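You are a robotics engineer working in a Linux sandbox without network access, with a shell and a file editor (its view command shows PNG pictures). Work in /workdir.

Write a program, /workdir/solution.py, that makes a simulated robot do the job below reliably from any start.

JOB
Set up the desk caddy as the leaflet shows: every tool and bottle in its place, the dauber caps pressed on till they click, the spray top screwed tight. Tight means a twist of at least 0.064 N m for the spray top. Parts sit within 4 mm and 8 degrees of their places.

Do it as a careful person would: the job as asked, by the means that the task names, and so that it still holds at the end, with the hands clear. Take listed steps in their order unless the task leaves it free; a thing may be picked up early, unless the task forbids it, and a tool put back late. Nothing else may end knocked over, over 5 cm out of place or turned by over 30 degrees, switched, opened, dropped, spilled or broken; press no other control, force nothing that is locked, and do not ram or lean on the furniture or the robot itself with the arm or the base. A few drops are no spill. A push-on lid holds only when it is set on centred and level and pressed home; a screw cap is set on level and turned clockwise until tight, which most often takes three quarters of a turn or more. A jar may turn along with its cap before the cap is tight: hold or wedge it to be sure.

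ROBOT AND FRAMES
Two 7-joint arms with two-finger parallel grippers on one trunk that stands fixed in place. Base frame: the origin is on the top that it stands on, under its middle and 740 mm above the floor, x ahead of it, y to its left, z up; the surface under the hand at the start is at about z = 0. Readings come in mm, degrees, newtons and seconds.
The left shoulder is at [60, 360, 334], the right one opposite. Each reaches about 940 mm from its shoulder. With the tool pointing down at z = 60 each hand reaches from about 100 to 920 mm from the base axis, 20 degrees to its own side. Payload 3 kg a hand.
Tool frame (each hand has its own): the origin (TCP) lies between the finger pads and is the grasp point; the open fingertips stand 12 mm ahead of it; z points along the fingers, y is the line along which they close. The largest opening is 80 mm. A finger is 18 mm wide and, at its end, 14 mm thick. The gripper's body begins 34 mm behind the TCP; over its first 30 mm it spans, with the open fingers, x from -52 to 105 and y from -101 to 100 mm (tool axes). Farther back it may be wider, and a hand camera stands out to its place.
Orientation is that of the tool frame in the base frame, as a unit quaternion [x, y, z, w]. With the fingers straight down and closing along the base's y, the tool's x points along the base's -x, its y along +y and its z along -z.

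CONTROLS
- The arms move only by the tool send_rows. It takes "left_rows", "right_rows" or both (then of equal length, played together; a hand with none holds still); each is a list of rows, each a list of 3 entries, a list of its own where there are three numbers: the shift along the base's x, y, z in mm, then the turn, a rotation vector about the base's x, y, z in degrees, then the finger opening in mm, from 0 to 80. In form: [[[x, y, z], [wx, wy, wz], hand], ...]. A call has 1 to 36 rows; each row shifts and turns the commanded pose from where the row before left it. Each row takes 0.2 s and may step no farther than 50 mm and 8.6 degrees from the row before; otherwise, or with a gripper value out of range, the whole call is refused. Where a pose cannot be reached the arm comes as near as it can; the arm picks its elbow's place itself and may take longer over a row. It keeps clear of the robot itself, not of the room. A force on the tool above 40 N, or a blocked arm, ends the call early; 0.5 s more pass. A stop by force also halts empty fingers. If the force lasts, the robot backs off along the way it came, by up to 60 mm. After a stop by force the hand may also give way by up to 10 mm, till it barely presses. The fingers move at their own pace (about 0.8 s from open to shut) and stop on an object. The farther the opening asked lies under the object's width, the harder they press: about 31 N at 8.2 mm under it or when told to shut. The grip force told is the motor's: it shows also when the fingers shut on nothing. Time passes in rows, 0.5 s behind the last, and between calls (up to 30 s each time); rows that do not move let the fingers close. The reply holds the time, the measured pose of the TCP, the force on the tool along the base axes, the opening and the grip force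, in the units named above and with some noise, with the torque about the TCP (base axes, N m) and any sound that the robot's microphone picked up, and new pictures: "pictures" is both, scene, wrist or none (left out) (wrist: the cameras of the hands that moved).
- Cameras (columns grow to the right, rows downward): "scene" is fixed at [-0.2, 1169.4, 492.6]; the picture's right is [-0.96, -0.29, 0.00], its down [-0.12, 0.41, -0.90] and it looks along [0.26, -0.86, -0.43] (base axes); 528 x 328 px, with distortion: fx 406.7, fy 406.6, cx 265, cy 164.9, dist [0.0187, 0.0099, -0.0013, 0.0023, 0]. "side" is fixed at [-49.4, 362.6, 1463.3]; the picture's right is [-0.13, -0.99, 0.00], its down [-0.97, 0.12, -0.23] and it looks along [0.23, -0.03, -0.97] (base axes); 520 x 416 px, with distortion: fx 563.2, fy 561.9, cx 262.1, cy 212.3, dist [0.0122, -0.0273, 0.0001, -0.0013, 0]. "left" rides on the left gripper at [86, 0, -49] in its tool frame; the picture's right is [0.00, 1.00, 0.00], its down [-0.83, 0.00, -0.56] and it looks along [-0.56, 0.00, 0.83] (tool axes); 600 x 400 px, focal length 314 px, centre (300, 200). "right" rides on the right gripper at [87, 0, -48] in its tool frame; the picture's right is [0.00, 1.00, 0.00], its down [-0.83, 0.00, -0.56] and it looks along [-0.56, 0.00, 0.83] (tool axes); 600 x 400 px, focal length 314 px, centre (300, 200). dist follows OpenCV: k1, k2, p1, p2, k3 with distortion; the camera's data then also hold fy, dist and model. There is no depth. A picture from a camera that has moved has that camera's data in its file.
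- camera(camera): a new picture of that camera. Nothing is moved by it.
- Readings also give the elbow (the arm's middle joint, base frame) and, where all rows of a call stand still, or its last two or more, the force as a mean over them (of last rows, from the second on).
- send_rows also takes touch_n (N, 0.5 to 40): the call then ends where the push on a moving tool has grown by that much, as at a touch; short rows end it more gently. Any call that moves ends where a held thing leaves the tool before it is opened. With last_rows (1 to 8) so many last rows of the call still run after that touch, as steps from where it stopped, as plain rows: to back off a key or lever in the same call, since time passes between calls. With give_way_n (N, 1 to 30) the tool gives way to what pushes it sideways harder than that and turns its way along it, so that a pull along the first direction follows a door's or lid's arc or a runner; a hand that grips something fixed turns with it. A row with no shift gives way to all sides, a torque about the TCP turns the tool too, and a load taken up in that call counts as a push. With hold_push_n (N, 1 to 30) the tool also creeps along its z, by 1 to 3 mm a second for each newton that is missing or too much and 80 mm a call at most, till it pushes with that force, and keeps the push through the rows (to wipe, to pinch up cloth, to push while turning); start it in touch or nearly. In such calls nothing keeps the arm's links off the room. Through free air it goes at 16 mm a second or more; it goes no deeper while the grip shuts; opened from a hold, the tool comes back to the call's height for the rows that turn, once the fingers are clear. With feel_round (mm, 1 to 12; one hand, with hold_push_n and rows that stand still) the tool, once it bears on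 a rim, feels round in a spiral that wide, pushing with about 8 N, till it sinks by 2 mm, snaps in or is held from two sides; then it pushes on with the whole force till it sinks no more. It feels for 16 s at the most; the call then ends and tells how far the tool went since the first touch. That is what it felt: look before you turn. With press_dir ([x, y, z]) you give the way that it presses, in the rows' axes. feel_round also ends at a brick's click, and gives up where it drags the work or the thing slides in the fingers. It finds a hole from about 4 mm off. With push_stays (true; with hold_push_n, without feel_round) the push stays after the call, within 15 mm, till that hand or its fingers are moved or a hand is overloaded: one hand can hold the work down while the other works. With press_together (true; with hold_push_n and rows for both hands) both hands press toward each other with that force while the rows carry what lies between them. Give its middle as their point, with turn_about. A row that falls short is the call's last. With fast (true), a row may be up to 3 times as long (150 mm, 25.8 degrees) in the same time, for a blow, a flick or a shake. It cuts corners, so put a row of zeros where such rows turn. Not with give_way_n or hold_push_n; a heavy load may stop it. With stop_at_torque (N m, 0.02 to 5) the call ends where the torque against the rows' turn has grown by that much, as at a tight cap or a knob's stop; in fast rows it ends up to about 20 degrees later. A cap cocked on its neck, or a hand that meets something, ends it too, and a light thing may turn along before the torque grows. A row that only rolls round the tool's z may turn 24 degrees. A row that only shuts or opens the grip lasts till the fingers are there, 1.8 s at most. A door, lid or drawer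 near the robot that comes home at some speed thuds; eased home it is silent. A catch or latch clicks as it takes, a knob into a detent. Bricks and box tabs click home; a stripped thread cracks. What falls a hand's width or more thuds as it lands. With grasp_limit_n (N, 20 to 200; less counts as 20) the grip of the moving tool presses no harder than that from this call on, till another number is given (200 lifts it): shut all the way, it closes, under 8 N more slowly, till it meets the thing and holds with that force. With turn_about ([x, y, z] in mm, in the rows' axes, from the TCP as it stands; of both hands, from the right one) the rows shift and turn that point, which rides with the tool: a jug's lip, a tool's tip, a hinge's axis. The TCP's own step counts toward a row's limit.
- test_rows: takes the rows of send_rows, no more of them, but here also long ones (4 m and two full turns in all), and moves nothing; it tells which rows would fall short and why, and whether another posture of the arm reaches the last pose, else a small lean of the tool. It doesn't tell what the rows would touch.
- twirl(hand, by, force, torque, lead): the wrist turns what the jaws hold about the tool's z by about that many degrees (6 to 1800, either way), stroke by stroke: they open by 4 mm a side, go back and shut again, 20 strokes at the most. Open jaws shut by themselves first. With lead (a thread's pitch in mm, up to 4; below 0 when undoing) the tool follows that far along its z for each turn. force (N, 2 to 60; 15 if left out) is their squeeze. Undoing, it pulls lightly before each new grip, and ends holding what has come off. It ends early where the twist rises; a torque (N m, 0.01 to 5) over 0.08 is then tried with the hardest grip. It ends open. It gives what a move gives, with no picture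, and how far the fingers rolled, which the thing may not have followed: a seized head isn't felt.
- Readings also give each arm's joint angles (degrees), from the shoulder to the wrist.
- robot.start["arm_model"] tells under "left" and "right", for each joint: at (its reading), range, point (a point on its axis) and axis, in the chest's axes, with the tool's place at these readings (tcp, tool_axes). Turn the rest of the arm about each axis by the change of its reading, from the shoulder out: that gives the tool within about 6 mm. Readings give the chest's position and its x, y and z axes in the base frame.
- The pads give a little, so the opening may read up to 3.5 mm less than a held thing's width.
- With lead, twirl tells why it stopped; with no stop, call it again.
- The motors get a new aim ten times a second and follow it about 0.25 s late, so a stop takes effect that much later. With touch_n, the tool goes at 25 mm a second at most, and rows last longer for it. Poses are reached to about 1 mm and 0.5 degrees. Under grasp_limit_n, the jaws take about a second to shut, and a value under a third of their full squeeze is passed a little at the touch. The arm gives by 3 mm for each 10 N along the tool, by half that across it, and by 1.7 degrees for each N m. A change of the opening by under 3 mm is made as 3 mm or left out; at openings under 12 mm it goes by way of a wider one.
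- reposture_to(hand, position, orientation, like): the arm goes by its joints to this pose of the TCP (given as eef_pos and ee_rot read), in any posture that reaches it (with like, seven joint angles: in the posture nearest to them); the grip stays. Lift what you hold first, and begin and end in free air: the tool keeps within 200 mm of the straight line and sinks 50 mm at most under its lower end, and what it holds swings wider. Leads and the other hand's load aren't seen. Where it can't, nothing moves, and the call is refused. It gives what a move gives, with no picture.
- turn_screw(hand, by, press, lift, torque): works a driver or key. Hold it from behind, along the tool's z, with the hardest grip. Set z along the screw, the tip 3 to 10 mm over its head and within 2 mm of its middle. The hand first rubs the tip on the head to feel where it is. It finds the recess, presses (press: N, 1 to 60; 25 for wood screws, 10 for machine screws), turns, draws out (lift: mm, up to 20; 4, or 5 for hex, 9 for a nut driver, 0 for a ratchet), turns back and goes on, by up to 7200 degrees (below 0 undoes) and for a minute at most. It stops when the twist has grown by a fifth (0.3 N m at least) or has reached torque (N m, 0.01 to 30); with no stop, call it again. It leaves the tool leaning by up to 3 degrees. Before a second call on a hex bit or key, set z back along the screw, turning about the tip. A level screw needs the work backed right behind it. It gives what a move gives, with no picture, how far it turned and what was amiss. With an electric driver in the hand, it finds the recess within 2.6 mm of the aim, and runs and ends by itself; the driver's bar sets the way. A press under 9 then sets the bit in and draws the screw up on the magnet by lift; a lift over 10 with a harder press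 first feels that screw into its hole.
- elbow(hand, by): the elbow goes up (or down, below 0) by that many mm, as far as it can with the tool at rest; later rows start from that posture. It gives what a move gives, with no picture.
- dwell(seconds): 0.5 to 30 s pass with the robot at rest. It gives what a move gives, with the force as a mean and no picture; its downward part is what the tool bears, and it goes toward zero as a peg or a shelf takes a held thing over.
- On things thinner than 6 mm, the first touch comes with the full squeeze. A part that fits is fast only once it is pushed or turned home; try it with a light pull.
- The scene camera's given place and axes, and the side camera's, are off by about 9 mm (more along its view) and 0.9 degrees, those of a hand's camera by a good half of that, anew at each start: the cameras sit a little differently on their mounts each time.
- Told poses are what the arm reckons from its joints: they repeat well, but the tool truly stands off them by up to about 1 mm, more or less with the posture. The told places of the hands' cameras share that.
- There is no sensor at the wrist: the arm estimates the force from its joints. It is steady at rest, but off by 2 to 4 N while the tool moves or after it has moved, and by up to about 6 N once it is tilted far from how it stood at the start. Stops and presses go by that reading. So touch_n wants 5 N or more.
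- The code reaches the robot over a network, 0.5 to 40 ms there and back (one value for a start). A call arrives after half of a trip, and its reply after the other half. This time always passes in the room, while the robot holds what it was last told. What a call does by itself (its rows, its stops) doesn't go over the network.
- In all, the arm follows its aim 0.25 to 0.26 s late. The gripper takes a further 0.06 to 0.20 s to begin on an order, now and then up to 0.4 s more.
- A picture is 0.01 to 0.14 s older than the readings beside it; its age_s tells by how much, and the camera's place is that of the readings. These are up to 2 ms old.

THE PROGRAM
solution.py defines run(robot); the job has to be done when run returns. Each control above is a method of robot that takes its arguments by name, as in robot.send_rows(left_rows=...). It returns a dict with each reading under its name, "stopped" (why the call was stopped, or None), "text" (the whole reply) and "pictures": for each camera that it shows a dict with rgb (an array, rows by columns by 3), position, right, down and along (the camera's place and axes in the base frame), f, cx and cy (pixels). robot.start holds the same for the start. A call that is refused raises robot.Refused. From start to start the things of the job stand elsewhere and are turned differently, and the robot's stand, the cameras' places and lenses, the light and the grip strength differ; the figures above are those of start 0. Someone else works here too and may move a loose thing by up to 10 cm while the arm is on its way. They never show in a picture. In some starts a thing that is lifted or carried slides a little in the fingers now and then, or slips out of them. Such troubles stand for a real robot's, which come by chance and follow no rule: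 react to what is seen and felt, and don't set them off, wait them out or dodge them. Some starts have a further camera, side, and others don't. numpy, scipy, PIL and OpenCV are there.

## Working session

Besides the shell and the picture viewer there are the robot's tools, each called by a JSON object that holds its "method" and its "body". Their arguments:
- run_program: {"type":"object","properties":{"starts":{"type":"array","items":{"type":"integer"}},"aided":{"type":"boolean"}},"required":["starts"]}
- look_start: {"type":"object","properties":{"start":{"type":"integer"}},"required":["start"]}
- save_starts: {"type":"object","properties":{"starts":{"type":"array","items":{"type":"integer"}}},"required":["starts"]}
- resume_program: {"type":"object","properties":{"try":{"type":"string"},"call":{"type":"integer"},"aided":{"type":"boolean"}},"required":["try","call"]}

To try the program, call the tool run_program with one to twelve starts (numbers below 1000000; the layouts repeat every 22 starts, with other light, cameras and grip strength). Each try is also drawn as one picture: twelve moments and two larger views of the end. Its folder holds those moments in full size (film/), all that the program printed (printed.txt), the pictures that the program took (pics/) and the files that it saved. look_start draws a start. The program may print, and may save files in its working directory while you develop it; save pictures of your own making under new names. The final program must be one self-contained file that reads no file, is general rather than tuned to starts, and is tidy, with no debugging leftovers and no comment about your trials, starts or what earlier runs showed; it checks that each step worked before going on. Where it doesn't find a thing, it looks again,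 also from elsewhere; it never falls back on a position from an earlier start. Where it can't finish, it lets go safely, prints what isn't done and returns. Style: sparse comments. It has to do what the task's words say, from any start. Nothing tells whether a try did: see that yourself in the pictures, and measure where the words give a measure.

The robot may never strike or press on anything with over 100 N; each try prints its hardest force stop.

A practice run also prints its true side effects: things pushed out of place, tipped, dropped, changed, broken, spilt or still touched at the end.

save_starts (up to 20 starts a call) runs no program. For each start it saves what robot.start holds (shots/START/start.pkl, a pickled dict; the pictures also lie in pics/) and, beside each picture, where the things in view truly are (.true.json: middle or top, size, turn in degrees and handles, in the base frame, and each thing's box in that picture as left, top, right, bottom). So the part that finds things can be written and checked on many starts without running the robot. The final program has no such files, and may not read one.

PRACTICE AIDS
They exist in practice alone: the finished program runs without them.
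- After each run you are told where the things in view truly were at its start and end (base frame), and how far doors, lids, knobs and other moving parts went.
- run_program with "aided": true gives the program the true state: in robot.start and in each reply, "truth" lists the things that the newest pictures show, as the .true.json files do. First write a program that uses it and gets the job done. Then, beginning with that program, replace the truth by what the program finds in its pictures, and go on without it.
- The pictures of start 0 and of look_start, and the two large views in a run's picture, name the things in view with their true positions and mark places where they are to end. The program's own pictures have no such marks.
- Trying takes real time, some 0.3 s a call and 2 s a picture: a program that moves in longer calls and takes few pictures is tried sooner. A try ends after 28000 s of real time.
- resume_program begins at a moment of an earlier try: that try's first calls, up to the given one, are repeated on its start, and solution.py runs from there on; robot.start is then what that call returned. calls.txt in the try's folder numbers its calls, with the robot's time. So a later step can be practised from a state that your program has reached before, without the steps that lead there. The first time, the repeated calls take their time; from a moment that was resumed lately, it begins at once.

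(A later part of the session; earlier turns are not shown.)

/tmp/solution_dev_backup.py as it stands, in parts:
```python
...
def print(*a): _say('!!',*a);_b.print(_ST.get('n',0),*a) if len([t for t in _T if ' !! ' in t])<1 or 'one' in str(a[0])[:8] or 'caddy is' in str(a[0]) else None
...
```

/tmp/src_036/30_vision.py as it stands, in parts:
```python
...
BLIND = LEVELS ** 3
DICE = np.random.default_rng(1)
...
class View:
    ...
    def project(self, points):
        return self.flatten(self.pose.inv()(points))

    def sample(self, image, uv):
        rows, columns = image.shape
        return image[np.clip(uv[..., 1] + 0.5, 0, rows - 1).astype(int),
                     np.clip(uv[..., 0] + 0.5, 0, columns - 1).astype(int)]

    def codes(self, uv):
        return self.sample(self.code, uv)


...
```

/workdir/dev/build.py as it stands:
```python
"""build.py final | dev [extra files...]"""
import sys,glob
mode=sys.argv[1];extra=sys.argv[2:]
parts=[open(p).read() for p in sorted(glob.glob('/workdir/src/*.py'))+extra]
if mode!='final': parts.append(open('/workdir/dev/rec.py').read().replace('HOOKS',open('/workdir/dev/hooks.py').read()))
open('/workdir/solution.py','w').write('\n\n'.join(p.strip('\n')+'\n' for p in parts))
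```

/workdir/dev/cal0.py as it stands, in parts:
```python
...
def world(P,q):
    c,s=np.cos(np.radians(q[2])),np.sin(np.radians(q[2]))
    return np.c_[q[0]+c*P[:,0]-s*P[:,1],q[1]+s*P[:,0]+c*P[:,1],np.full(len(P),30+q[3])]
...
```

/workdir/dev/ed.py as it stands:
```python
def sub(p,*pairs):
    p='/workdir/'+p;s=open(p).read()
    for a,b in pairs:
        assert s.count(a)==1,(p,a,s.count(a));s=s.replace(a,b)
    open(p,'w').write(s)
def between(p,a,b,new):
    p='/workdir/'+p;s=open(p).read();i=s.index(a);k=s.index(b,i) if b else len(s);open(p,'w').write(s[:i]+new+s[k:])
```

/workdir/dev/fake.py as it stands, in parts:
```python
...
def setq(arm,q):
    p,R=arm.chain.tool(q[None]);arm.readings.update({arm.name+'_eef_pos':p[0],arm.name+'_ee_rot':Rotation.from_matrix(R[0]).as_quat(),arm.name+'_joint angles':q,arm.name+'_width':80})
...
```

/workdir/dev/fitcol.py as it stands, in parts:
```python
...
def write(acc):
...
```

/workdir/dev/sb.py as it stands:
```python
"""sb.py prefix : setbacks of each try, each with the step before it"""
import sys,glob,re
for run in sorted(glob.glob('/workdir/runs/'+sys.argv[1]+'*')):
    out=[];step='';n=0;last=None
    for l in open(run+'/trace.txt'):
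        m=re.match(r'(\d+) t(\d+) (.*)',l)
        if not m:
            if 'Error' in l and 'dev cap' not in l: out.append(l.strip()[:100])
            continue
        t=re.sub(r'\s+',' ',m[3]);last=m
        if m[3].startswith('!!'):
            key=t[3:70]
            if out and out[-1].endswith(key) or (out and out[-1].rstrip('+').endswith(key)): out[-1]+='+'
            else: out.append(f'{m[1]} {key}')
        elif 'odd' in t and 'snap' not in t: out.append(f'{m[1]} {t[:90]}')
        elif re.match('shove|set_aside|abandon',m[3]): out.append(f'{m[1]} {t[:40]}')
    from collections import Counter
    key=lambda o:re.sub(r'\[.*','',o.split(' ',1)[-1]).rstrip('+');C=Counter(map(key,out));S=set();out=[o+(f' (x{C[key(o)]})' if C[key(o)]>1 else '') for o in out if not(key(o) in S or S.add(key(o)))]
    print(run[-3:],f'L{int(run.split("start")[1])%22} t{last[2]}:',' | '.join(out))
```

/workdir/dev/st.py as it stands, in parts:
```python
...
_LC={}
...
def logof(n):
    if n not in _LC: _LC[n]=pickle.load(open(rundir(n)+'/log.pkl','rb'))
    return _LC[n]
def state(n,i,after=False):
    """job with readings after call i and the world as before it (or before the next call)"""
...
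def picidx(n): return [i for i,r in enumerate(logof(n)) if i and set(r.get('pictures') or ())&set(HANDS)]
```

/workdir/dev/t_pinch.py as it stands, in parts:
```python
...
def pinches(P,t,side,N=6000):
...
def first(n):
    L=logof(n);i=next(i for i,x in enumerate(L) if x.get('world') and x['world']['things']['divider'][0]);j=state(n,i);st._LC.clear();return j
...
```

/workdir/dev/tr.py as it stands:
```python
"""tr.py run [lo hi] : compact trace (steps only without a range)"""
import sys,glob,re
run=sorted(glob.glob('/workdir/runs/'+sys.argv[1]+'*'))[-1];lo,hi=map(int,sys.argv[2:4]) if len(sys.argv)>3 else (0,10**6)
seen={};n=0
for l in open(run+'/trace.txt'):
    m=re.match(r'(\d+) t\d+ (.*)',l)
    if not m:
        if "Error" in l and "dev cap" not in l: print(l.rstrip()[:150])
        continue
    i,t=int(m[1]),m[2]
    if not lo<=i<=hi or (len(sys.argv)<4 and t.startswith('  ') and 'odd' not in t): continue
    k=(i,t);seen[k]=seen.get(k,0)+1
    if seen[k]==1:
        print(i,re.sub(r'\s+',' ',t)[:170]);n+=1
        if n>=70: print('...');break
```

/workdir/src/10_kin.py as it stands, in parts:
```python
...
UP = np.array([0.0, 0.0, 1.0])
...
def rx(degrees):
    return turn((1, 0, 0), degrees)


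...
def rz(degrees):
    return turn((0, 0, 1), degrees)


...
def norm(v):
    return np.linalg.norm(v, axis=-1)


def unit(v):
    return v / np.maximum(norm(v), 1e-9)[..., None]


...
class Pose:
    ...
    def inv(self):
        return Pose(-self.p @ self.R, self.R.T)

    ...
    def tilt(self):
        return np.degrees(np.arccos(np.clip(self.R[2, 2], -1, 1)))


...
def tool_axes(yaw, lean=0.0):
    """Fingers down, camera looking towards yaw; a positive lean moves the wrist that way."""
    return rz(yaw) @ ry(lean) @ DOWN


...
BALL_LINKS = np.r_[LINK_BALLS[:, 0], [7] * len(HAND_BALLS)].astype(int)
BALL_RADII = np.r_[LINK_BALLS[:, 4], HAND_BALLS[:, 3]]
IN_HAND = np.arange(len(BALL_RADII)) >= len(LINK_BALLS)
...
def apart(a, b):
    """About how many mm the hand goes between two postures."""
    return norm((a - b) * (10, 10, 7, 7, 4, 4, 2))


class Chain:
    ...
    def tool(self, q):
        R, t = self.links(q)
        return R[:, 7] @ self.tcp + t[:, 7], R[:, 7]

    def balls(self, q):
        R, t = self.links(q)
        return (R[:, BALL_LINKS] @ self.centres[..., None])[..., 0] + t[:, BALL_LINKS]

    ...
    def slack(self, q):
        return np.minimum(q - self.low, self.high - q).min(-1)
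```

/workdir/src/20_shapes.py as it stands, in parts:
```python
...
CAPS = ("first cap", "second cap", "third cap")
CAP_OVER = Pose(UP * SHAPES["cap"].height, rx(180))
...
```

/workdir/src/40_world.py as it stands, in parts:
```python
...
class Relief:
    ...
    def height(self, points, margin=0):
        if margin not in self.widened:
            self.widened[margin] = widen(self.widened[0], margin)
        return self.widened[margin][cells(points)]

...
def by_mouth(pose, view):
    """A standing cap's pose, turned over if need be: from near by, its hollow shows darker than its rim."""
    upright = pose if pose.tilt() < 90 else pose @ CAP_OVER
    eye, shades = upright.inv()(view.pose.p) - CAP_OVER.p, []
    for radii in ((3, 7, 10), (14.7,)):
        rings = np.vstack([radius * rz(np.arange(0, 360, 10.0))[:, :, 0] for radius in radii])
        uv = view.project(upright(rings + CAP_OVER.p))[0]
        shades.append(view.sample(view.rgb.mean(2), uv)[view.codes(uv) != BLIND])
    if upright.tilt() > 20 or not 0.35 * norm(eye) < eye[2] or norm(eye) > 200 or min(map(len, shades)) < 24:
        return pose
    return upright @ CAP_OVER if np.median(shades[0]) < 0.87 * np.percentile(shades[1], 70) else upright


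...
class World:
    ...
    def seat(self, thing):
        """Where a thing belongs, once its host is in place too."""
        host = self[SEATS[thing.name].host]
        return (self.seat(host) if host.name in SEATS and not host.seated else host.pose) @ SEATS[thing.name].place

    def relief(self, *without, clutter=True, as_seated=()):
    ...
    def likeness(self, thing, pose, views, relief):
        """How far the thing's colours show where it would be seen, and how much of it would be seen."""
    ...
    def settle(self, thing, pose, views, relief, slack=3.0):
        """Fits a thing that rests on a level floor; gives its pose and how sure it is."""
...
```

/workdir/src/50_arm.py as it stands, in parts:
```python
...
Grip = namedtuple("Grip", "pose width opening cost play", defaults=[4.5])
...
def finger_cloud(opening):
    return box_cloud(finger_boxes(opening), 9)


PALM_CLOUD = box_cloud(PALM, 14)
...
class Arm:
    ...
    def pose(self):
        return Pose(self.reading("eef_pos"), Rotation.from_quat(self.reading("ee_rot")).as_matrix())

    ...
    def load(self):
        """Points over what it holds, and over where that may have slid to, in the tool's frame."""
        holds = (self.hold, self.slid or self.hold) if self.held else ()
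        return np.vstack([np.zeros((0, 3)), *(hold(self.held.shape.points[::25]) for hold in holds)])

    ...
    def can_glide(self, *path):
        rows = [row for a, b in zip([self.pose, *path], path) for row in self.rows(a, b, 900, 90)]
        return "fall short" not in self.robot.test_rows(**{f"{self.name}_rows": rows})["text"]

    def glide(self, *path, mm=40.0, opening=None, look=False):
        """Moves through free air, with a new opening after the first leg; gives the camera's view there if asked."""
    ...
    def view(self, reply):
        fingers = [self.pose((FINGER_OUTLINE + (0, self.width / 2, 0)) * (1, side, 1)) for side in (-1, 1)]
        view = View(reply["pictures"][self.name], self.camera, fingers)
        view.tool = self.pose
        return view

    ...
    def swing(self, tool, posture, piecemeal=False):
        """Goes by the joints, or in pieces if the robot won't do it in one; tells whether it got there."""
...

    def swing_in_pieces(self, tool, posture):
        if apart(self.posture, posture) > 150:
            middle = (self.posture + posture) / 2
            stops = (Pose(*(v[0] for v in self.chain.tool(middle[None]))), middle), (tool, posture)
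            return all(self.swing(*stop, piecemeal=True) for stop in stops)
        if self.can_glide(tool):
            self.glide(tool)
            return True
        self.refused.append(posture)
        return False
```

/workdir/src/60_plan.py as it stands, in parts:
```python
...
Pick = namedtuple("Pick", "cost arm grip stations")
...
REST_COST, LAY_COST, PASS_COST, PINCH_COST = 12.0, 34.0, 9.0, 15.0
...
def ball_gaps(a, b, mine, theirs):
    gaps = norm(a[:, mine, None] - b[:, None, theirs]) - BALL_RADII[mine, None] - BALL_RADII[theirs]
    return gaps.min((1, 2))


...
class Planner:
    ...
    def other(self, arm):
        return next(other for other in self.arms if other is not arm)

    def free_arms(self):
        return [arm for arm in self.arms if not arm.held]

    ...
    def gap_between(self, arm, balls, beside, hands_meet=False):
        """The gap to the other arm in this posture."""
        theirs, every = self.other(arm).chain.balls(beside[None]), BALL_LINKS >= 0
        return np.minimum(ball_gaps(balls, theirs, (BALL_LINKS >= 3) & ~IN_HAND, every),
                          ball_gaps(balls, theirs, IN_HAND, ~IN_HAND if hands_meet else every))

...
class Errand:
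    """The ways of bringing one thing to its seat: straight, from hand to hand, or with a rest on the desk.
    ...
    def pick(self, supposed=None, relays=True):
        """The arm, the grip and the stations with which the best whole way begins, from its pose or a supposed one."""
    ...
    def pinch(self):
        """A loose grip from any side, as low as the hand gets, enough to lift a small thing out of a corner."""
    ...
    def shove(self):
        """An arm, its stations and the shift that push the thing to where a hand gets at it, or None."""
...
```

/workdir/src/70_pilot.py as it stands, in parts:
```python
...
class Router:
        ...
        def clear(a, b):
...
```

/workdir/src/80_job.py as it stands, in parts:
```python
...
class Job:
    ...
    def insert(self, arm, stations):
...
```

```bash
cd /workdir && cat > /tmp/t2.py <<'EOF'
import pickle,numpy as np,collections,cv2
np.set_printoptions(suppress=True,precision=0,linewidth=200)
R=pickle.load(open('/workdir/dev/swings2.pkl','rb'))
S=[r for r in R if r['ok'] and -100<r['q1'][6]<-58 and 60<r['q1'][5]<90]
print(len(S))
for r in S[:14]: print(r['run'][-3:],r['i'],r['h'][0],r['p0'],r['q0'],'->',r['p1'],r['got'],'%.1f'%r['dt'],r['w'],(r['held'] or '')[:4],'/',(r['heldo'] or '')[:4])
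print()
for run in ('324','329','330'):
  for r in [r for r in R if r['run'][-3:]==run and r['heldo']][-40:][:40:3]: print(r['run'][-3:],r['i'],r['h'][0],r['p0'],r['q0'][[0,6]],'->',r['p1'],r['q1'][[0,2,6]],r['ok'],'%.1f'%r['dt'],r['w'],r['wo'])
EOF
python /tmp/t2.py
```

```text
62
290 72 r [ 204. -755.  420.] [-69. -25.  -1. 131.  -0.  74.   0.] -> [ 538. -337.  336.] [  3. -12.  -0. 131.  -0.  60. -68.] 2.9 62.0  / 
294 48 r [350. -19. 300.] [   2.  -16.   46.  134.   13.   65. -185.] -> [ 491. -434.  366.] [-31. -20.  20. 133.   6.  69. -91.] 2.9 80.0  / 
294 479 l [ 282. -267.  282.] [ 50.  23.  20.  98.   2.  58. -92.] -> [ 281. -290.  259.] [ 62.  28.  10.  91.   1.  60. -85.] 1.1 61.8  / 
294 597 l [251. -13. 359.] [ 82. -15.   7. 145. -68.  86. -49.] -> [380. 189. 420.] [-10. -43.  26. 140.  27.  80. -92.] 3.4 80.0  / mop 
294 699 l [425. -59. 420.] [  58.    3.  -12.  101.    8.   82. -130.] -> [511. 241. 443.] [  7. -17.   3. 120.  13.  78. -74.] 2.3 80.0  / 
296 626 r [ 417. -191.  342.] [  2. -12.  24. 127.   1.  89. -51.] -> [360. 265. 420.] [ 34.  34.  47.  67. -24.  88. -78.] 2.5 68.3  / 
296 824 r [407. 154. 312.] [ 18.  15.  44. 108. -27.  59. -73.] -> [ 435. -190.  364.] [ 13. -19.  15. 133.  -8.  76. -59.] 1.7 28.2  / 
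296 845 l [443. 684. 311.] [ -0. -18. -38. 144. -48.  34. -43.] -> [433. 150. 360.] [ 17. -17. -10. 143.  63.  79. -95.] 3.3 21.1 rule / 
297 443 l [263.  14. 420.] [ -57.   48.  133.  132.  -33.   85. -120.] -> [491. 258. 224.] [-56.  13.  77. 129. -26.  74. -72.] 2.3 30.0  / 
297 625 r [ 415. -366.  348.] [  3. -35.   1. 150. -10.  67. -22.] -> [206.  54. 420.] [104. -22.  -8. 142. -73.  85. -60.] 4.0 79.9  / mop 
299 51 r [323.  97. 360.] [  52.    0.    9.  112.   -1.   76. -186.] -> [ 533. -401.  377.] [ -8. -12.   3. 125.  -1.  71. -93.] 2.9 80.1  / 
299 525 r [274. 118. 420.] [ -41.   18.  115.  113.  -17.   76. -176.] -> [ 473. -199.  266.] [-46.  -5.  67. 129.   2.  73. -79.] 3.0 60.3  / 
300 85 l [516. 280. 367.] [ 34. -19. -15. 135. -29.  63. -30.] -> [453. 782. 420.] [-55.  -0.   3. 108.  18.  69. -83.] 3.4 36.8 spra / 
300 460 l [200.  66. 300.] [ -57.   46.  130.  148.  -34.   84. -172.] -> [390. 380. 169.] [-63.   9.  64. 140. -15.  78. -88.] 2.7 32.5  / 

324 82 l [204. 754. 379.] [-69.   0.] -> [432. 109. 272.] [  27.    3. -159.] True 4.5 80.0 2.9
324 395 l [204. 755. 380.] [-68.   1.] -> [407. 479. 321.] [-21.  -2. -74.] False -762.6 0.0 30.7
324 398 l [340. 637. 349.] [-44. -36.] -> [383. 561. 335.] [-32.  -2. -55.] True 1.2 0.0 30.7
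324 403 l [406. 479. 321.] [-27. -76.] -> [395. 317. 297.] [   0.    0. -113.] False -767.0 80.0 30.7
324 408 l [410. 397. 307.] [-27. -99.] -> [405. 356. 304.] [ -14.    8. -106.] False -768.5 80.0 30.7
324 415 l [401. 336. 302.] [ -28. -116.] -> [395. 317. 297.] [   0.    0. -113.] False -770.4 80.0 30.7
324 420 l [399. 331. 304.] [ -27. -118.] -> [398. 327. 303.] [ -14.   12. -115.] False -771.3 80.0 30.7
329 77 r [ 204. -755.  405.] [-68.   1.] -> [ 467. -231.  315.] [   7.    3. -152.] True 4.3 79.9 3.0
329 166 r [ 422. -417.  324.] [ -10. -125.] -> [ 204. -755.  406.] [-69.  -1.   0.] True 3.7 79.9 34.0
329 333 r [-303. -571.  405.] [-142.    3.] -> [-104. -731.  392.] [-109.   -5.  -39.] False -714.3 42.2 32.6
329 336 r [-216. -668.  398.] [-125.  -18.] -> [-162. -704.  395.] [-117.   -6.  -28.] False -715.8 42.2 32.6
329 343 r [-134. -719.  394.] [-124.  -37.] -> [-104. -731.  392.] [-109.   -5.  -39.] False -718.0 79.9 32.6
329 348 r [-119. -725.  394.] [-125.  -40.] -> [-112. -728.  394.] [-117.    1.  -39.] False -718.9 79.9 32.6
329 355 r [-108. -729.  394.] [-126.  -43.] -> [-104. -731.  392.] [-109.   -5.  -39.] False -720.5 79.9 32.6
330 89 l [205. 754. 380.] [-68.   0.] -> [-304.  570.  405.] [-150.    0.    0.] True 2.9 40.6 3.1
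330 98 l [-144.  734.  373.] [-116.  -38.] -> [ 80. 791. 340.] [-86.  -3. -79.] False -214.3 40.6 3.1
330 101 l [-91. 760. 364.] [-106.  -48.] -> [-36. 778. 357.] [-101.   -3.  -59.] False -215.3 40.6 3.1
330 108 l [ 21. 789. 348.] [-102.  -70.] -> [ 80. 791. 340.] [-86.  -3. -79.] False -217.5 80.0 3.1
330 117 l [ 50. 790. 371.] [-99. -75.] -> [-304.  570.  405.] [-150.    0.    0.] True 2.5 80.0 3.1
330 126 l [-111.  743.  370.] [-106.  -40.] -> [144. 768. 334.] [-76.  -3. -85.] False -230.4 80.0 3.1
330 131 l [-50. 765. 361.] [-103.  -52.] -> [ 15. 776. 352.] [-91.  -5. -63.] False -231.7 80.0 3.1
```

```bash
cd /workdir && cat > /tmp/t2.py <<'EOF'
import sys; sys.path.insert(0,'/workdir/dev')
from st import *
import pickle,collections
np.set_printoptions(suppress=True,precision=0,linewidth=200)
R=pickle.load(open('/workdir/dev/swings2.pkl','rb'))
j=state('037_start330',95);A={a.name:a for a in j.arms}
seen=set();out=[]
for r in R:
    a=A[r['h']];o=j.planner.other(a);q=np.linspace(r['q0'],r['q1'],12);b=a.chain.balls(q)
    r['go']=ball_gaps(b,o.chain.balls(r['qo'][None]),BALL_LINKS>=1,BALL_LINKS>=0).min()
    r['gs']=ball_gaps(b,b,BALL_LINKS>=5,BALL_LINKS<=2).min()
    r['zmin']=(b[:,BALL_LINKS>=4,2]-BALL_RADII[BALL_LINKS>=4]).min();r['xmax']=(b[...,0]+BALL_RADII).max()
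    r['sl']=a.chain.slack(q[-1:])[0]
    r['ample']=r['go']>80 and r['gs']>80 and r['zmin']>150 and r['xmax']<600 and r['sl']>10
S=[r for r in R if r['ample']]
print(len(S),collections.Counter((bool(r['held']),bool(r['heldo']),r['ok']) for r in S))
for r in S:
    key=(r['run'],r['i']//60)
    if not r['ok'] and key not in seen:
        seen.add(key);print(r['run'][-3:],r['i'],r['h'][0],r['q0'],'->',r['q1'],r['p1'],'|',r['po'],(r['held'] or '')[:4],'/',(r['heldo'] or '')[:4],int(r['go']))
print(collections.Counter((r['heldo'],r['ok']) for r in S if r['heldo']))
EOF
OMP_NUM_THREADS=1 python /tmp/t2.py
```

```text
694 Counter({(False, False, True): 476, (False, True, True): 141, (True, False, True): 61, (True, False, False): 13, (False, False, False): 3})
290 628 l [-128.  -13.   63.  138. -150.  -29.  -30.] -> [ -65.   -3.   32.  135.  -68.   39. -100.] [491. 707. 293.] | [ 204. -755.  380.] glue /  486
294 145 l [ 56.  73.   1.  12.  -1. 115.  72.] -> [ 60.  11.   0. 119.   0.  50. -46.] [ 351. -136.  240.] | [ 204. -754.  380.] teal /  131
294 667 l [  35.   -3.   31.  134.  -13.   76. -202.] -> [ 79. -10.   4. 153. -76.  62. -42.] [246. -19. 240.] | [ 204. -754.  381.] rule /  136
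296 717 l [ -52.    6.  -47.  141. -138.  -24.  -18.] -> [-64.   0.  10. 146. -67. -10. -19.] [448. 711. 246.] | [ 202. -755.  381.] mop  /  508
296 720 l [-35.   1. -21. 143. -79. -10.  -7.] -> [ -16.  -10.   -5.  149.  -13.   51. -106.] [421. 519. 206.] | [ 202. -755.  381.] mop  /  483
296 842 l [ -19.  -19.  -70.  148. -139.  -10.  -15.] -> [  1. -18. -39. 144. -48.  34. -43.] [442. 685. 311.] | [ 204. -754.  380.] rule /  480
297 223 l [46. 19.  8. 72.  0. 68. -6.] -> [71. 40. -0. 54.  0. 67. -4.] [ 316. -405.  420.] | [ 204. -755.  380.]  /  81
303 598 l [-151.   18.  100.  136.  -23.   50. -155.] -> [ -59.   -9.   47.  148.   11.   40. -108.] [482. 455. 198.] | [ 205. -757.  380.] crea /  447
305 76 l [-94.  10.  62. 139. 149. -29.  11.] -> [-59.   2.  34. 141.  97.  -1.  14.] [478. 657. 221.] | [ 202. -754.  380.] spra /  517
320 701 l [  52.   -3.  -59.  139. -146.  -20.   58.] -> [ 76. -20. -19. 151. -57.  23.  28.] [314. -52. 314.] | [ 204. -756.  380.] rule /  196
Counter({('creaser', True): 41, ('ruler', True): 31, ('mop brush', True): 20, ('glue pen', True): 16, ('divider', True): 10, ('black dauber', True): 7, ('spray top', True): 4, ('dome brush', True): 3, ('detail brush', True): 2, ('second cap', True): 1, ('cup', True): 1, ('teal dauber', True): 1, ('pink dauber', True): 1, ('first cap', True): 1, ('third cap', True): 1, ('scrubber', True): 1})
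```

```bash
cd /workdir && cat >> /tmp/t2.py <<'EOF'
print(sorted(set(BALL_LINKS)),[(int(l),int(r)) for l,r in zip(BALL_LINKS,BALL_RADII)])
def pair(r,q):
    a=A[r['h']];o=j.planner.other(a);b=a.chain.balls(q);t=o.chain.balls(r['qo'][None])
    g=(norm(b[:,:,None]-t[:,None])-BALL_RADII[:,None]-BALL_RADII).min(0);g[BALL_LINKS<1]=999
    i,k=np.unravel_index(g.argmin(),g.shape);return int(g.min()),int(BALL_LINKS[i]),int(BALL_LINKS[k])
for run,ii in (('324',(394,395,396,397,398,399,403)),('329',(332,333,336,351)),('330',(89,96,97,98,100,101,117)),('310',(253,258,260,261)),('314',(272,276))):
  for r in R:
    if r['run'][-3:]==run and r['i'] in ii: print(run,r['i'],r['ok'],pair(r,r['q0'][None]),pair(r,r['q1'][None]),int(r['gs']),int(r['zmin']),int(r['sl']))
EOF
OMP_NUM_THREADS=1 python /tmp/t2.py | tail -25
```

```text
[np.int64(0), np.int64(1), np.int64(2), np.int64(3), np.int64(4), np.int64(5), np.int64(6), np.int64(7)] [(0, 80), (0, 85), (0, 80), (0, 77), (1, 56), (1, 54), (1, 65), (2, 65), (2, 62), (2, 60), (3, 58), (3, 56), (3, 58), (4, 58), (4, 56), (4, 58), (5, 56), (5, 42), (5, 34), (5, 36), (5, 52), (6, 54), (6, 48), (6, 48), (7, 46), (7, 46), (7, 28), (7, 40), (7, 40), (7, 40), (7, 40), (7, 28), (7, 24), (7, 24)]
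324 394 False (63, 1, 6) (10, 1, 6) 130 258 23
324 395 False (63, 1, 6) (12, 1, 6) 146 302 30
324 396 True (63, 1, 6) (35, 1, 6) 154 330 34
324 397 False (34, 1, 6) (12, 1, 6) 146 302 30
324 398 True (34, 1, 6) (22, 1, 6) 150 316 32
324 399 False (24, 1, 6) (12, 1, 6) 146 302 30
324 403 False (17, 1, 6) (3, 1, 6) 138 278 27
329 332 False (39, 2, 6) (-10, 2, 6) 168 361 43
329 333 False (39, 2, 6) (3, 2, 6) 168 373 42
329 336 False (22, 2, 6) (13, 2, 6) 170 376 41
329 351 False (19, 2, 6) (3, 2, 6) 171 373 42
330 89 True (136, 1, 5) (189, 2, 5) 162 362 14
330 96 False (64, 1, 5) (8, 1, 5) 168 322 43
330 97 True (64, 1, 5) (32, 1, 5) 168 355 42
330 98 False (34, 1, 5) (8, 1, 5) 171 322 43
330 100 True (34, 1, 5) (27, 1, 5) 171 346 42
330 101 False (24, 1, 5) (19, 1, 5) 172 338 42
330 117 True (18, 1, 5) (67, 2, 5) 168 353 14
310 253 False (476, 4, 3) (90, 7, 1) 154 181 34
310 258 True (70, 7, 2) (52, 7, 2) 155 193 34
310 260 False (52, 7, 2) (70, 7, 2) 154 187 34
310 261 True (52, 7, 2) (59, 7, 2) 155 190 34
314 272 False (447, 4, 3) (54, 7, 2) 142 256 28
314 276 False (96, 7, 2) (54, 7, 2) 142 256 28
```

```bash
cd /workdir && cat > /tmp/e1.py <<'EOF'
import sys; sys.path.insert(0,'/workdir/dev')
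from ed import *
s=open('/workdir/src/50_arm.py').read()
s=s[:s.index('    def swing_in_pieces')]+'''    def swing_in_pieces(self, tool, posture):
        q = np.linspace(self.posture, posture, 2 + int(apart(self.posture, posture) // 150))[1:]
        for stop, way in zip([*map(Pose, *self.chain.tool(q))][:-1] + [tool], q):
            if not self.swing(stop, way):
                if not self.can_glide(stop):
                    self.refused.append(way)
                    return False
                self.glide(stop)
        return True
'''
open('/workdir/src/50_arm.py','w').write(s)
sub('src/60_plan.py',('''(BALL_LINKS >= 3) & ~IN_HAND, every)''','''(BALL_LINKS >= 1) & ~IN_HAND, every)'''))
EOF
python /tmp/e1.py; python dev/build.py dev; cat > /tmp/t1.py <<'EOF'
import sys,resource; sys.path.insert(0,'/workdir/dev')
sys.argv=sys.argv[:1]
from t_pinch import *
from fake import setq,gd
rss=lambda:resource.getrusage(resource.RUSAGE_SELF).ru_maxrss//1024
j=first('036_start300');W=j.world;P=j.planner
for a in j.arms: a.held=None;setq(a,a.berth.posture)
t=W['spray top'];print(rss(),len(PALM_CLOUD),len(finger_cloud(46)))
E=Errand(P,t,W.seat(t));E.pick();print(rss());p=E.pinch();print(rss())
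EOF
OMP_NUM_THREADS=1 python /tmp/t1.py; free -m | head -2; cat /sys/fs/cgroup/memory.max 2>/dev/null
```

```text
246 785 252
251
1310
               total        used        free      shared  buff/cache   available
Mem:            3984         420        2992          13         804        3564
```

```bash
cd /workdir && cat > /tmp/e1.py <<'EOF'
import sys; sys.path.insert(0,'/workdir/dev')
from ed import *
between('src/60_plan.py','    def pinch(self):','    def shove(self):','''    def pinches(self):
        """Random poses of the tool round the thing, as low as the hand gets, with their cost."""
        thing, u = self.thing, DICE.uniform(-1, 1, (800, 5))
        R = tool_axes(180 * u[:, 0], 60 * u[:, 1]) @ rx(12 * u[:, 2] ** 3)
        p = thing.centre + 14 * u[:, 3:4] * unit(R[:, :, 0] * (1, 1, 0))
        hand = np.vstack([PALM_CLOUD, finger_cloud(46)]) @ R.transpose(0, 2, 1).astype("f") + p[:, None].astype("f")
        p[:, 2] += np.maximum(0, (self.relief.height(hand, 6) - hand[..., 2]).max(1) + 4.2) + 4 * u[:, 4] ** 4
        x, y, z = np.moveaxis((thing.pose(thing.shape.points[::6]) - p[:, None]) @ R, -1, 0)
        p += R[:, :, 1] * (y.max(1) + y.min(1))[:, None] / 2
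        missed = np.ptp(y, axis=1) - np.ptp(y * ((abs(x) < 8) & (z < 9)), axis=1)
        return p[missed < 8], R[missed < 8], (PINCH_COST + missed + abs(u[:, 3]))[missed < 8]

    def pinch(self):
        """A loose grip from any side, enough to lift a small thing out of a corner."""
        best = Pick(np.inf, None, None, [])
        for _ in range(40 if self.thing.shape.height < 40 else 0):
            p, R, cost = self.pinches()
            for arm in self.planner.free_arms():
                stations = list(self.planner.stations(arm, p, R, 46, self.relief, 30, cost).values())
                if stations and stations[0].cost < best.cost:
                    grip = Grip(self.thing.pose.inv() @ stations[0].tool, 25, 46, 0.0, 14)
                    best = Pick(stations[0].cost, arm, grip, stations[:1])
            if best.cost < PINCH_COST + 3:
                break
        return best

''')
EOF
python /tmp/e1.py; python dev/build.py dev; grep -n "def shove" src/60_plan.py; cat >> /tmp/t1.py <<'EOF'
for k in range(4):
    t0=time.time();p=E.pinch();print(p.cost,time.time()-t0)
EOF
OMP_NUM_THREADS=1 python /tmp/t1.py; python dev/sb.py 037 | cut -c1-600 | head -30
```

```text
405:    def shove(self):
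244 785 252
249
285
27.33845840373009 2.111696720123291
25.901198760531315 2.4686379432678223
31.84721391987348 2.344407081604004
26.905652048240256 2.4736711978912354
310 L2 t744: RecursionError: maximum recursion depth exceeded
311 L3 t113: 
313 L5 t107: 
314 L6 t783: RecursionError: maximum recursion depth exceeded
315 L7 t114: 
317 L9 t1456: 245 scrubber: it isn't where it was | 658 creaser: the right hand finds no way there | 802 The caddy is set up.
320 L12 t1411: 761 The caddy is set up.
322 L14 t117: 61 set_aside spray top
324 L16 t1038: 196 second cap: it slipped out of the right hand | 221 second cap: it isn't where it was++++++ | RecursionError: maximum recursion depth exceeded
328 L20 t1406: 155 pink dauber: it has shifted in the fingers | 191 first cap: it isn't where it was | 520  odd {'right hand out of reach, approached as far as the arm can': 'row 6, 7, 10 (row 6: t | RecursionError: maximum recursion depth exceeded
329 L21 t980: 130 black dauber: the black dauber is nowhere to be seen | 231 third cap: it won't go in | RecursionError: maximum recursion depth exceeded
330 L0 t526: 60 set_aside third cap | 67 abandon third cap | 114 divider: the left hand met something | RecursionError: maximum recursion depth exceeded
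```

```bash
cd /workdir && python dev/tr.py 037_start324 190 250 | cut -c1-135 | awk '!/ find / || $NF>0.5' | grep -v refused | head -44; python dev/tr.py 037_start329 95 131 | cut -c1-135 | awk '!/ find / || $NF>0.3' | head -20;  python dev/tr.py 037_start329 0 66 | grep "black dauber" | cut -c1-135
```

```text
190  sight second cap [ 0.4 -0.5 0. ] -0.0 0.88
192  feel False left [ 0. 0.7 -0.5] F[ 0. -1. 2.]
194  hold [ 0.1 -0.2 0.5] [ 0.1 -0.2 -0. ] like 0.97 own w 32.2 
194 insert second cap right s13 b0 y-255 c3.0
196 !! second cap: it slipped out of the right hand
199 seek second cap
206  travel right [116. -72. 185.] c0.5 q[80, -12, -1, 154, 0, 67, 1]
209  travel right [283. -94. 145.] c3.6 q[55, 31, -19, 119, 26, 107, 4]
210  find second cap [ 37.5 -160.3 0. ] y0.0 t0 0.80
210  find second cap [ 49.8 -157.5 16.1] y-78.2 t90 0.60
210  find second cap [ 295. -198.4 20. ] y0.0 t0 0.57
210  find second cap [ 299.5 -199.8 14. ] y0.0 t0 0.64
210  seek [ 37.5 -160.3 0. ] y0.0 t0
210 take second cap right s14 b0 y0 c6.7 at [ 37.5 -160.3 0. ] y0.0 t0
220  travel right [ 38. -160. 38.] c3.7 q[96, 14, -12, 161, -149, -6, -6]
221  sight second cap [0.9 0.2 0. ] -0.0 0.57
221 !! second cap: it isn't where it was
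222 take second cap right s2 b-135 y-180 c47.4 at [ 38.4 -160.1 19. ] y0.0 t180
237  travel right [ 41. -158. 38.] c6.9 q[95, 12, -19, 168, 62, 49, -1]
238  sight second cap [0. 0. 0.] 0.0 0.67
238 !! second cap: it isn't where it was
239 seek second cap
248  travel right [ 74. -87. 209.] c1.4 q[76, -7, 0, 148, 15, 85, 12]
RecursionError: maximum recursion depth exceeded
96  travel left [204. 754. 380.] c0.0 q[-68, -24, -2, 136, -1, 68, 1]
130 !! black dauber: the black dauber is nowhere to be seen
130 take teal dauber left s55 b-30 y0 c2.4 at [ 503.3 -377.7 0. ] y0.0 t0
RecursionError: maximum recursion depth exceeded
65  find black dauber [ 291.2 -493.4 0. ] y0.0 t0 0.12
```

```bash
cd /workdir && python dev/tr.py 037_start324 238 300 | cut -c1-135 | awk '!/ find / || $NF>0.5' | grep -v refused | head -30; cat > /tmp/t1.py <<'EOF'
import sys; sys.path.insert(0,'/workdir/dev')
from st import *
L=logof('037_start324')
for i in (210,221,238):
  for k in range(i-1,i+2):
    for t in L[k].get('truth',[]) or []:
        if 'cap' in t['name']: print(k,{a:b for a,b in t.items() if a!='box'})
EOF
python /tmp/t1.py | head -5 | cut -c1-250; python dev/sv.py 3 0.6 037_start324:206-240 037_start329:96-130 | tail -2
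```

```text
238  sight second cap [0. 0. 0.] 0.0 0.67
238 !! second cap: it isn't where it was
239 seek second cap
248  travel right [ 74. -87. 209.] c1.4 q[76, -7, 0, 148, 15, 85, 12]
251  travel right [ 176. -124. 185.] c5.3 q[58, 10, -15, 142, 28, 98, 11]
252  sight second cap [-0.9 -0.4 0. ] 0.0 0.97
252  seek [ 37.6 -160.5 0. ] y-0.0 t0
252 take second cap right s14 b0 y0 c6.7 at [ 37.6 -160.5 0. ] y-0.0 t0
260  travel right [ 37. -161. 40.] c3.7 q[98, 14, -15, 162, -143, -6, -14]
261  sight second cap [1. 0.3 0. ] -0.0 0.57
261 !! second cap: it isn't where it was
262 take second cap right s2 b-135 y-180 c47.4 at [ 38.6 -160.2 19. ] y0.0 t180
270  travel right [ 41. -159. 38.] c6.9 q[86, 11, -11, 168, 60, 48, 0]
271  sight second cap [-0.2 0.3 0. ] 0.0 0.63
271 !! second cap: it isn't where it was
272 seek second cap
279  travel right [110. -78. 179.] c1.2 q[70, 3, -1, 143, 16, 85, 10]
282  travel right [ 63. -146. 322.] c5.7 q[74, -42, 5, 156, 12, 96, 14]
283  sight second cap [-0.5 -0.4 0. ] -0.0 0.92
283  seek [ 37.9 -160.4 0. ] y-0.0 t0
283 take second cap right s14 b0 y0 c6.7 at [ 37.9 -160.4 0. ] y-0.0 t0
292  travel right [ 38. -160. 39.] c3.7 q[99, 15, -12, 160, -155, -6, 2]
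293  sight second cap [0.7 0.4 0. ] -0.0 0.58
293 !! second cap: it isn't where it was
294 take second cap right s2 b-135 y-180 c47.4 at [ 38.5 -159.9 19. ] y0.0 t180
RecursionError: maximum recursion depth exceeded
209 {'name': 'dauber cap', 'centre': [198.0, 75.0, 80.0], 'size': [32.0, 32.0, 19.0], 'yaw': 110.0, 'tilt': 0, 'foot_top_z': [70.0, 89.0]}
210 {'name': 'dauber cap', 'centre': [198.0, 75.0, 80.0], 'size': [32.0, 32.0, 19.0], 'yaw': 110.0, 'tilt': 0, 'foot_top_z': [70.0, 89.0]}
211 {'name': 'dauber cap', 'centre': [198.0, 75.0, 80.0], 'size': [32.0, 32.0, 19.0], 'yaw': 110.0, 'tilt': 0, 'foot_top_z': [70.0, 89.0]}
220 {'name': 'dauber cap', 'centre': [198.0, 75.0, 80.0], 'size': [32.0, 32.0, 19.0], 'yaw': 110.0, 'tilt': 0, 'foot_top_z': [70.0, 89.0]}
221 {'name': 'dauber cap', 'centre': [198.0, 75.0, 80.0], 'size': [32.0, 32.0, 19.0], 'yaw': 110.0, 'tilt': 0, 'foot_top_z': [70.0, 89.0]}
```

View /workdir/view/a.png

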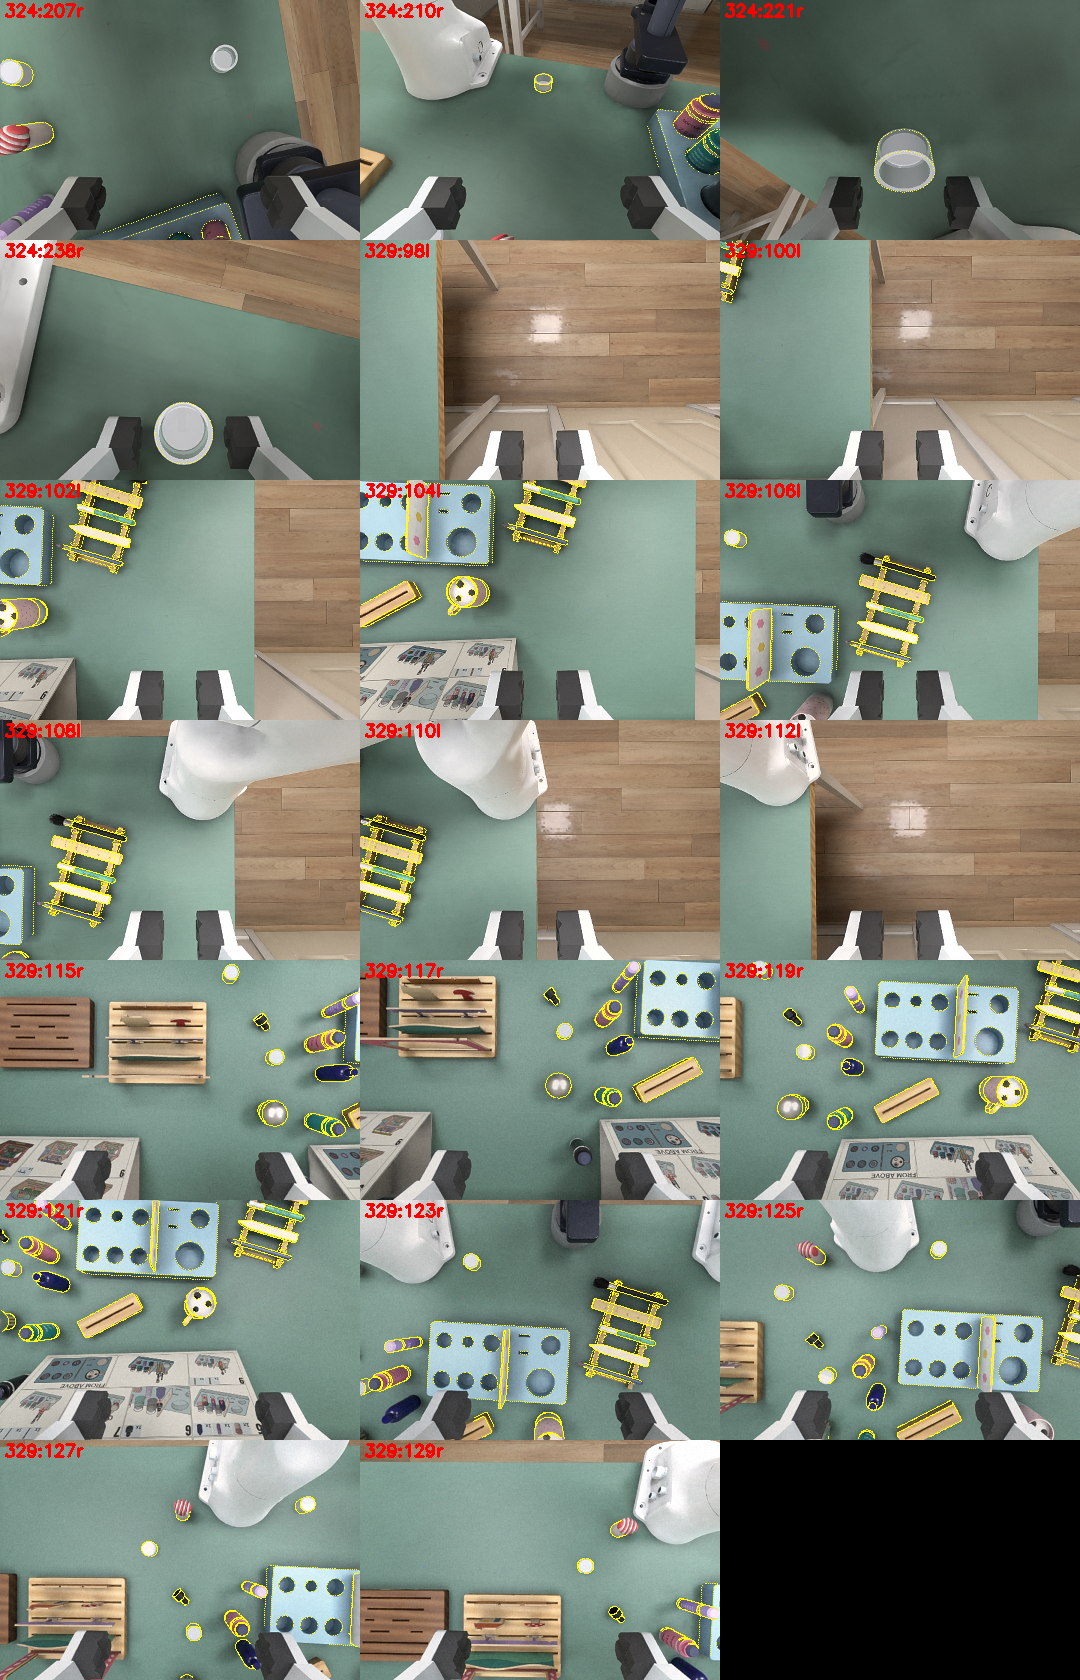

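```bash
cd /workdir && cat > dev/t_mouth.py <<'EOF'
import sys; sys.path.insert(0,'/workdir/dev')
from st import *
import st
def feats(pose,view):
    a=rz(np.arange(0,360,10.))[:,:,0];g=cv2.GaussianBlur(view.rgb.mean(2),(0,0),.8)
    rs=np.array([0,2,4,6,8,10,11,12,12.7,14.7]);uv=view.project(pose(a[None]*rs[:,None,None]+UP*19))[0]
    v=np.where(view.codes(uv)!=BLIND,view.sample(g,uv),np.nan)
    if np.isnan(v).mean()>.3: return None
    rim=np.nanpercentile(v[-1],70)
    return np.nanmedian(v[1:6])/rim,np.nanpercentile(v[1:8],10)/rim,np.nanpercentile(v[1:8],10)/np.nanpercentile(v[1:],90),np.nanpercentile(v[1:9],10)/np.nanpercentile(v[1:],90)
OPEN={'036_start299':('third cap',205,740),'037_start324':('second cap',199,330)}
for n in sys.argv[1:]:
    L=logof(n);res={0:[],1:[]}
    for i in picidx(n):
        if not 60<i<(740 if '299' in n else 330): continue
        w=L[min(i+1,len(L)-1)]['world'];j=None
        for c in CAPS:
            p,h,f=w['things'][c]
            if p is None or h: continue
            j=j or state(n,i,True);v=j.view;t=j.world[c]
            if any(a.held is t for a in j.arms) or t.pose.p[2]>25: continue
            pose=t.pose if t.pose.tilt()<90 else t.pose@CAP_OVER;e=pose.inv()(v.pose.p)-UP*19
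            if norm(e)<260 and e[2]/norm(e)>.35:
                pose=j.world.settle(t,pose,[v],j.world.relief(t,clutter=False))[0]
                if j.world.likeness(t,pose,[v],j.world.relief(t,clutter=False))[0]<.4: continue
                r=feats(pose,v);op=int(n in OPEN and OPEN[n][0]==c and i>OPEN[n][1])
                if r: res[op].append((r[2],'%d d%d a%d '%(i,norm(e),np.degrees(np.arccos(e[2]/norm(e))))+'/'.join('%d'%(100*x) for x in r)))
    if res[1]: print(n[-3:],'OPEN',' | '.join(r[1] for r in sorted(res[1])))
    print(n[-3:],len(res[0]),' | '.join(r[1] for r in sorted(res[0])[:3]));st._LC.clear()
EOF
OMP_NUM_THREADS=1 python dev/t_mouth.py 037_start324 036_start299 037_start317 037_start320 037_start328 037_start329 037_start310 037_start314 036_start294 036_start297 036_start303 036_start304
```

```text
324 OPEN 261 d104 a49 69/61/62/63 | 323 d104 a49 70/61/63/63 | 293 d104 a49 69/61/63/63 | 221 d104 a50 70/62/63/63 | 271 d111 a9 94/69/71/71 | 238 d111 a10 93/69/72/69 | 303 d111 a10 93/71/73/71
324 6 190 d104 a49 119/116/96/89 | 156 d111 a26 120/119/97/97 | 156 d120 a33 118/117/98/97
299 OPEN 713 d112 a51 60/57/59/59 | 214 d112 a51 70/61/64/64 | 272 d112 a51 79/71/73/71
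299 8 136 d257 a58 105/98/92/89 | 174 d112 a51 118/114/95/89 | 152 d112 a51 116/112/95/87
317 9 108 d155 a37 122/109/89/88 | 112 d155 a38 114/103/89/89 | 162 d110 a50 117/113/95/88
320 8 125 d206 a48 53/51/30/30 | 190 d117 a48 110/106/96/95 | 129 d230 a54 110/107/96/94
328 9 191 d157 a66 103/100/89/88 | 227 d112 a54 114/109/94/87 | 250 d111 a54 121/116/94/88
329 5 204 d115 a52 115/111/95/88 | 152 d167 a44 115/113/97/95 | 181 d117 a38 116/114/97/96
310 5 207 d108 a53 119/115/94/89 | 230 d108 a52 114/111/96/88 | 147 d150 a37 118/116/97/96
314 5 174 d110 a39 115/114/87/87 | 148 d102 a66 109/99/90/89 | 194 d105 a54 116/114/97/89
294 3 238 d106 a62 112/99/87/87 | 271 d105 a64 112/103/91/89 | 211 d108 a51 115/112/97/92
297 4 137 d106 a34 117/116/88/88 | 100 d256 a61 108/102/93/91 | 230 d103 a50 117/114/97/93
303 8 166 d96 a64 107/98/89/88 | 140 d250 a63 103/95/91/90 | 136 d252 a62 107/99/92/90
304 11 124 d142 a31 109/108/89/89 | 135 d239 a59 108/102/93/91 | 162 d100 a51 115/110/95/88
```

```bash
cd /workdir && cat > /tmp/e1.py <<'EOF'
import sys; sys.path.insert(0,'/workdir/dev')
from ed import *
sub('src/40_world.py',('''((3, 7, 10), (14.7,))''','''((2, 4, 6, 8, 10, 11, 12), (14.7,))'''),
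('''if np.median(shades[0]) < 0.87 * np.percentile(shades[1], 70)''','''if np.percentile(shades[0], 12) < 0.84 * np.percentile(shades[1], 70)'''))
EOF
python /tmp/e1.py; python dev/build.py dev; sed -n '/^def match/,/^def shake/p;/^def search/,/^def outline/p' src/30_vision.py; cat dev/st.py | head -40
```

```text
def match(shape, p, R, views, count=160):
    """How well poses fit the pictures: the right colours within the outline, and not around it."""
    P, N, C = (v[:count] for v in shape.skin)
    H, n1, n2, tint = (v[:count] for v in shape.halo)
    total, weight = np.zeros(len(p)), np.zeros(len(p))
    for view in views:
        camera = view.pose
        uv, depth = view.project(p + R @ shape.centre)
        slack = shape.reach * view.f / np.maximum(depth, 1)
        k = np.flatnonzero((depth > 10) & (abs(uv - view.middle) < view.middle + slack[:, None]).all(1))
        axes = (R[k].transpose(0, 2, 1) @ camera.R).astype(np.float32)
        origin = ((p[k] - camera.p) @ camera.R).astype(np.float32)[:, None]
        eye = np.einsum("nji,nj->ni", R[k], camera.p - p[k])
        far = norm(eye - shape.centre)[:, None]

        def share(points, heed, *colours):
            code = view.codes(view.flatten(points.astype(np.float32) @ axes + origin)[0])
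            shown, like = heed * (code != BLIND), np.max([LIKENESS[code, c] for c in colours], 0)
            return (like * shown).sum(1) / (shown.sum(1) + 1e-6), shown.sum(1) / (heed.sum(1) + 1e-6)

        inside, shown = share(P, np.maximum(eye @ N.T - (N * P).sum(1), 0) / far, C)
        limb = (eye @ n1.T - (n1 * H).sum(1) + 3) * (eye @ n2.T - (n2 * H).sum(1) + 3) < 0.06 * far ** 2
        around, _ = share(H, limb, tint, shape.colour)
        heed = shown ** 2 * (300 / np.maximum(far[:, 0], 150))
        total[k] += heed * (inside - 0.7 * around)
        weight[k] += heed
    return total / (weight + 0.1)


def shake(pose, frame, x):
def search(shape, views, low, high, rests, allowed, keep=4):
    """The best allowed places for a shape within a rectangle, as (score, pose); rests are poses over the origin."""
    step = shape.grain
    grid = np.mgrid[low[0]:high[0]:step, low[1]:high[1]:step, 0:1].reshape(3, -1).T
    grid = grid[allowed(grid)]
    P, _, C = shape.skin
    found = []
    for rest in rests:
        anchor = P[norm(P - shape.centre).argmin()] if not shape.holds(shape.centre) else shape.centre
        alike = LIKENESS[:, np.flatnonzero(np.bincount(C) > 20)].max(1)
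        codes = np.array([view.codes(view.project(grid + rest(anchor) * UP)[0]) for view in views])
        evidence = alike[codes].sum(0) / ((codes != BLIND).sum(0) + 0.3)
        cells = np.argsort(-evidence)[:2500]
        cells = grid[cells[evidence[cells] > 0.3]]
        span = norm((rest(shape.corners) - rest(anchor))[:, :2]).max()
        turning = shape.order > 0 or 1 < rest.tilt() < 179
        yaws = np.arange(*shape.yaws, np.clip(np.degrees(2 * step / span), 5, 30)) if turning else np.zeros(1)
        R = np.tile(rz(yaws), (len(cells), 1, 1))
        p = np.repeat(cells, len(yaws), 0) + R @ (rest.p - rest(anchor) * (1, 1, 0))
        R = R @ rest.R
        for count, left in ((30, 4000), (80, 400), (160, 300)):
            if len(p) > left or count == 160:
                score = np.concatenate([match(shape, p[i:i + 8000], R[i:i + 8000], views, count)
                                        for i in range(0, max(len(p), 1), 8000)])
                k = np.argsort(-score)[:left]
                p, R = p[k], R[k]
        sigma = (step, step, 0, 0, 0, np.degrees(1.5 * step / span) * turning)
        for _ in range(keep):
            if len(p):
                pose, score = polish(shape, Pose(p[0], R[0]), views, sigma, rounds=4, count=60)
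                if shape.reach > 100 and score > 0.1:
                    pose, score = polish(shape, pose, views, (10, 10, 0, 0, 0, 1.5), rounds=7, count=250)
                found.append((score, pose))
                other = norm(p + R @ shape.centre - pose(shape.centre)) > 0.6 * np.sort(shape.size)[1] + 5
                other |= turning & ((R * pose.R).sum((1, 2)) < 1.5)
                other[0] = False
                p, R = p[other], R[other]
    return sorted(found, key=lambda f: -f[0])


def outline(shape, pose, view, hidden=None):
from v import *
class _R:
    class Refused(Exception): pass
    def test_rows(s,**k): return {'text':''}
_LC={}
def rundir(n): return sorted(glob.glob('/workdir/runs/'+n+'*'))[-1]
def logof(n):
    if n not in _LC: _LC[n]=pickle.load(open(rundir(n)+'/log.pkl','rb'))
    return _LC[n]
def state(n,i,after=False):
    """job with readings after call i and the world as before it (or before the next call)"""
    L=logof(n);r=_R();r.start=L[0];j=Job(r);rd=j.arms[0].readings
    for x in L[:i+1]: rd.update({k:v for k,v in x.items() if k!='pictures'})
    w=L[min(i+after,len(L)-1)]['world'];W=j.world;W.wall=w['wall'];P=lambda a:a and Pose(*a)
    for name,(p,h,f) in w['things'].items(): W[name].pose,W[name].host,W[name].fast=P(p),h and W[h],f
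    W.clutter=np.kron(L[0]['clutter'],np.ones((5,5),np.float32));W.bulk=np.kron(L[0]['bulk'],np.ones((5,5)))>0
    for a in j.arms:
        e,t,h,hold,tk,a.opening=w['arms'][a.name];a.camera.error,a.camera.tables=P(e),(list(t) if isinstance(t,list) else [np.array(L[40]['world']['arms'][a.name][1])]*6)
        a.held,a.hold,a.taken=h and W[h],P(hold),tk and tuple(map(P,tk))
        if a.held: a.held.pose=a.pose@a.hold
    j.arm=j.view=None
    for a in j.arms:
        p=(L[i].get('pictures') or {}).get(a.name)
        if p: j.arm,j.view=a,a.view({'pictures':{a.name:{**p,'rgb':cv2.imdecode(p['rgb'],1)}}})
    j.rec=L[i];return j
def picidx(n): return [i for i,r in enumerate(logof(n)) if i and set(r.get('pictures') or ())&set(HANDS)]
```

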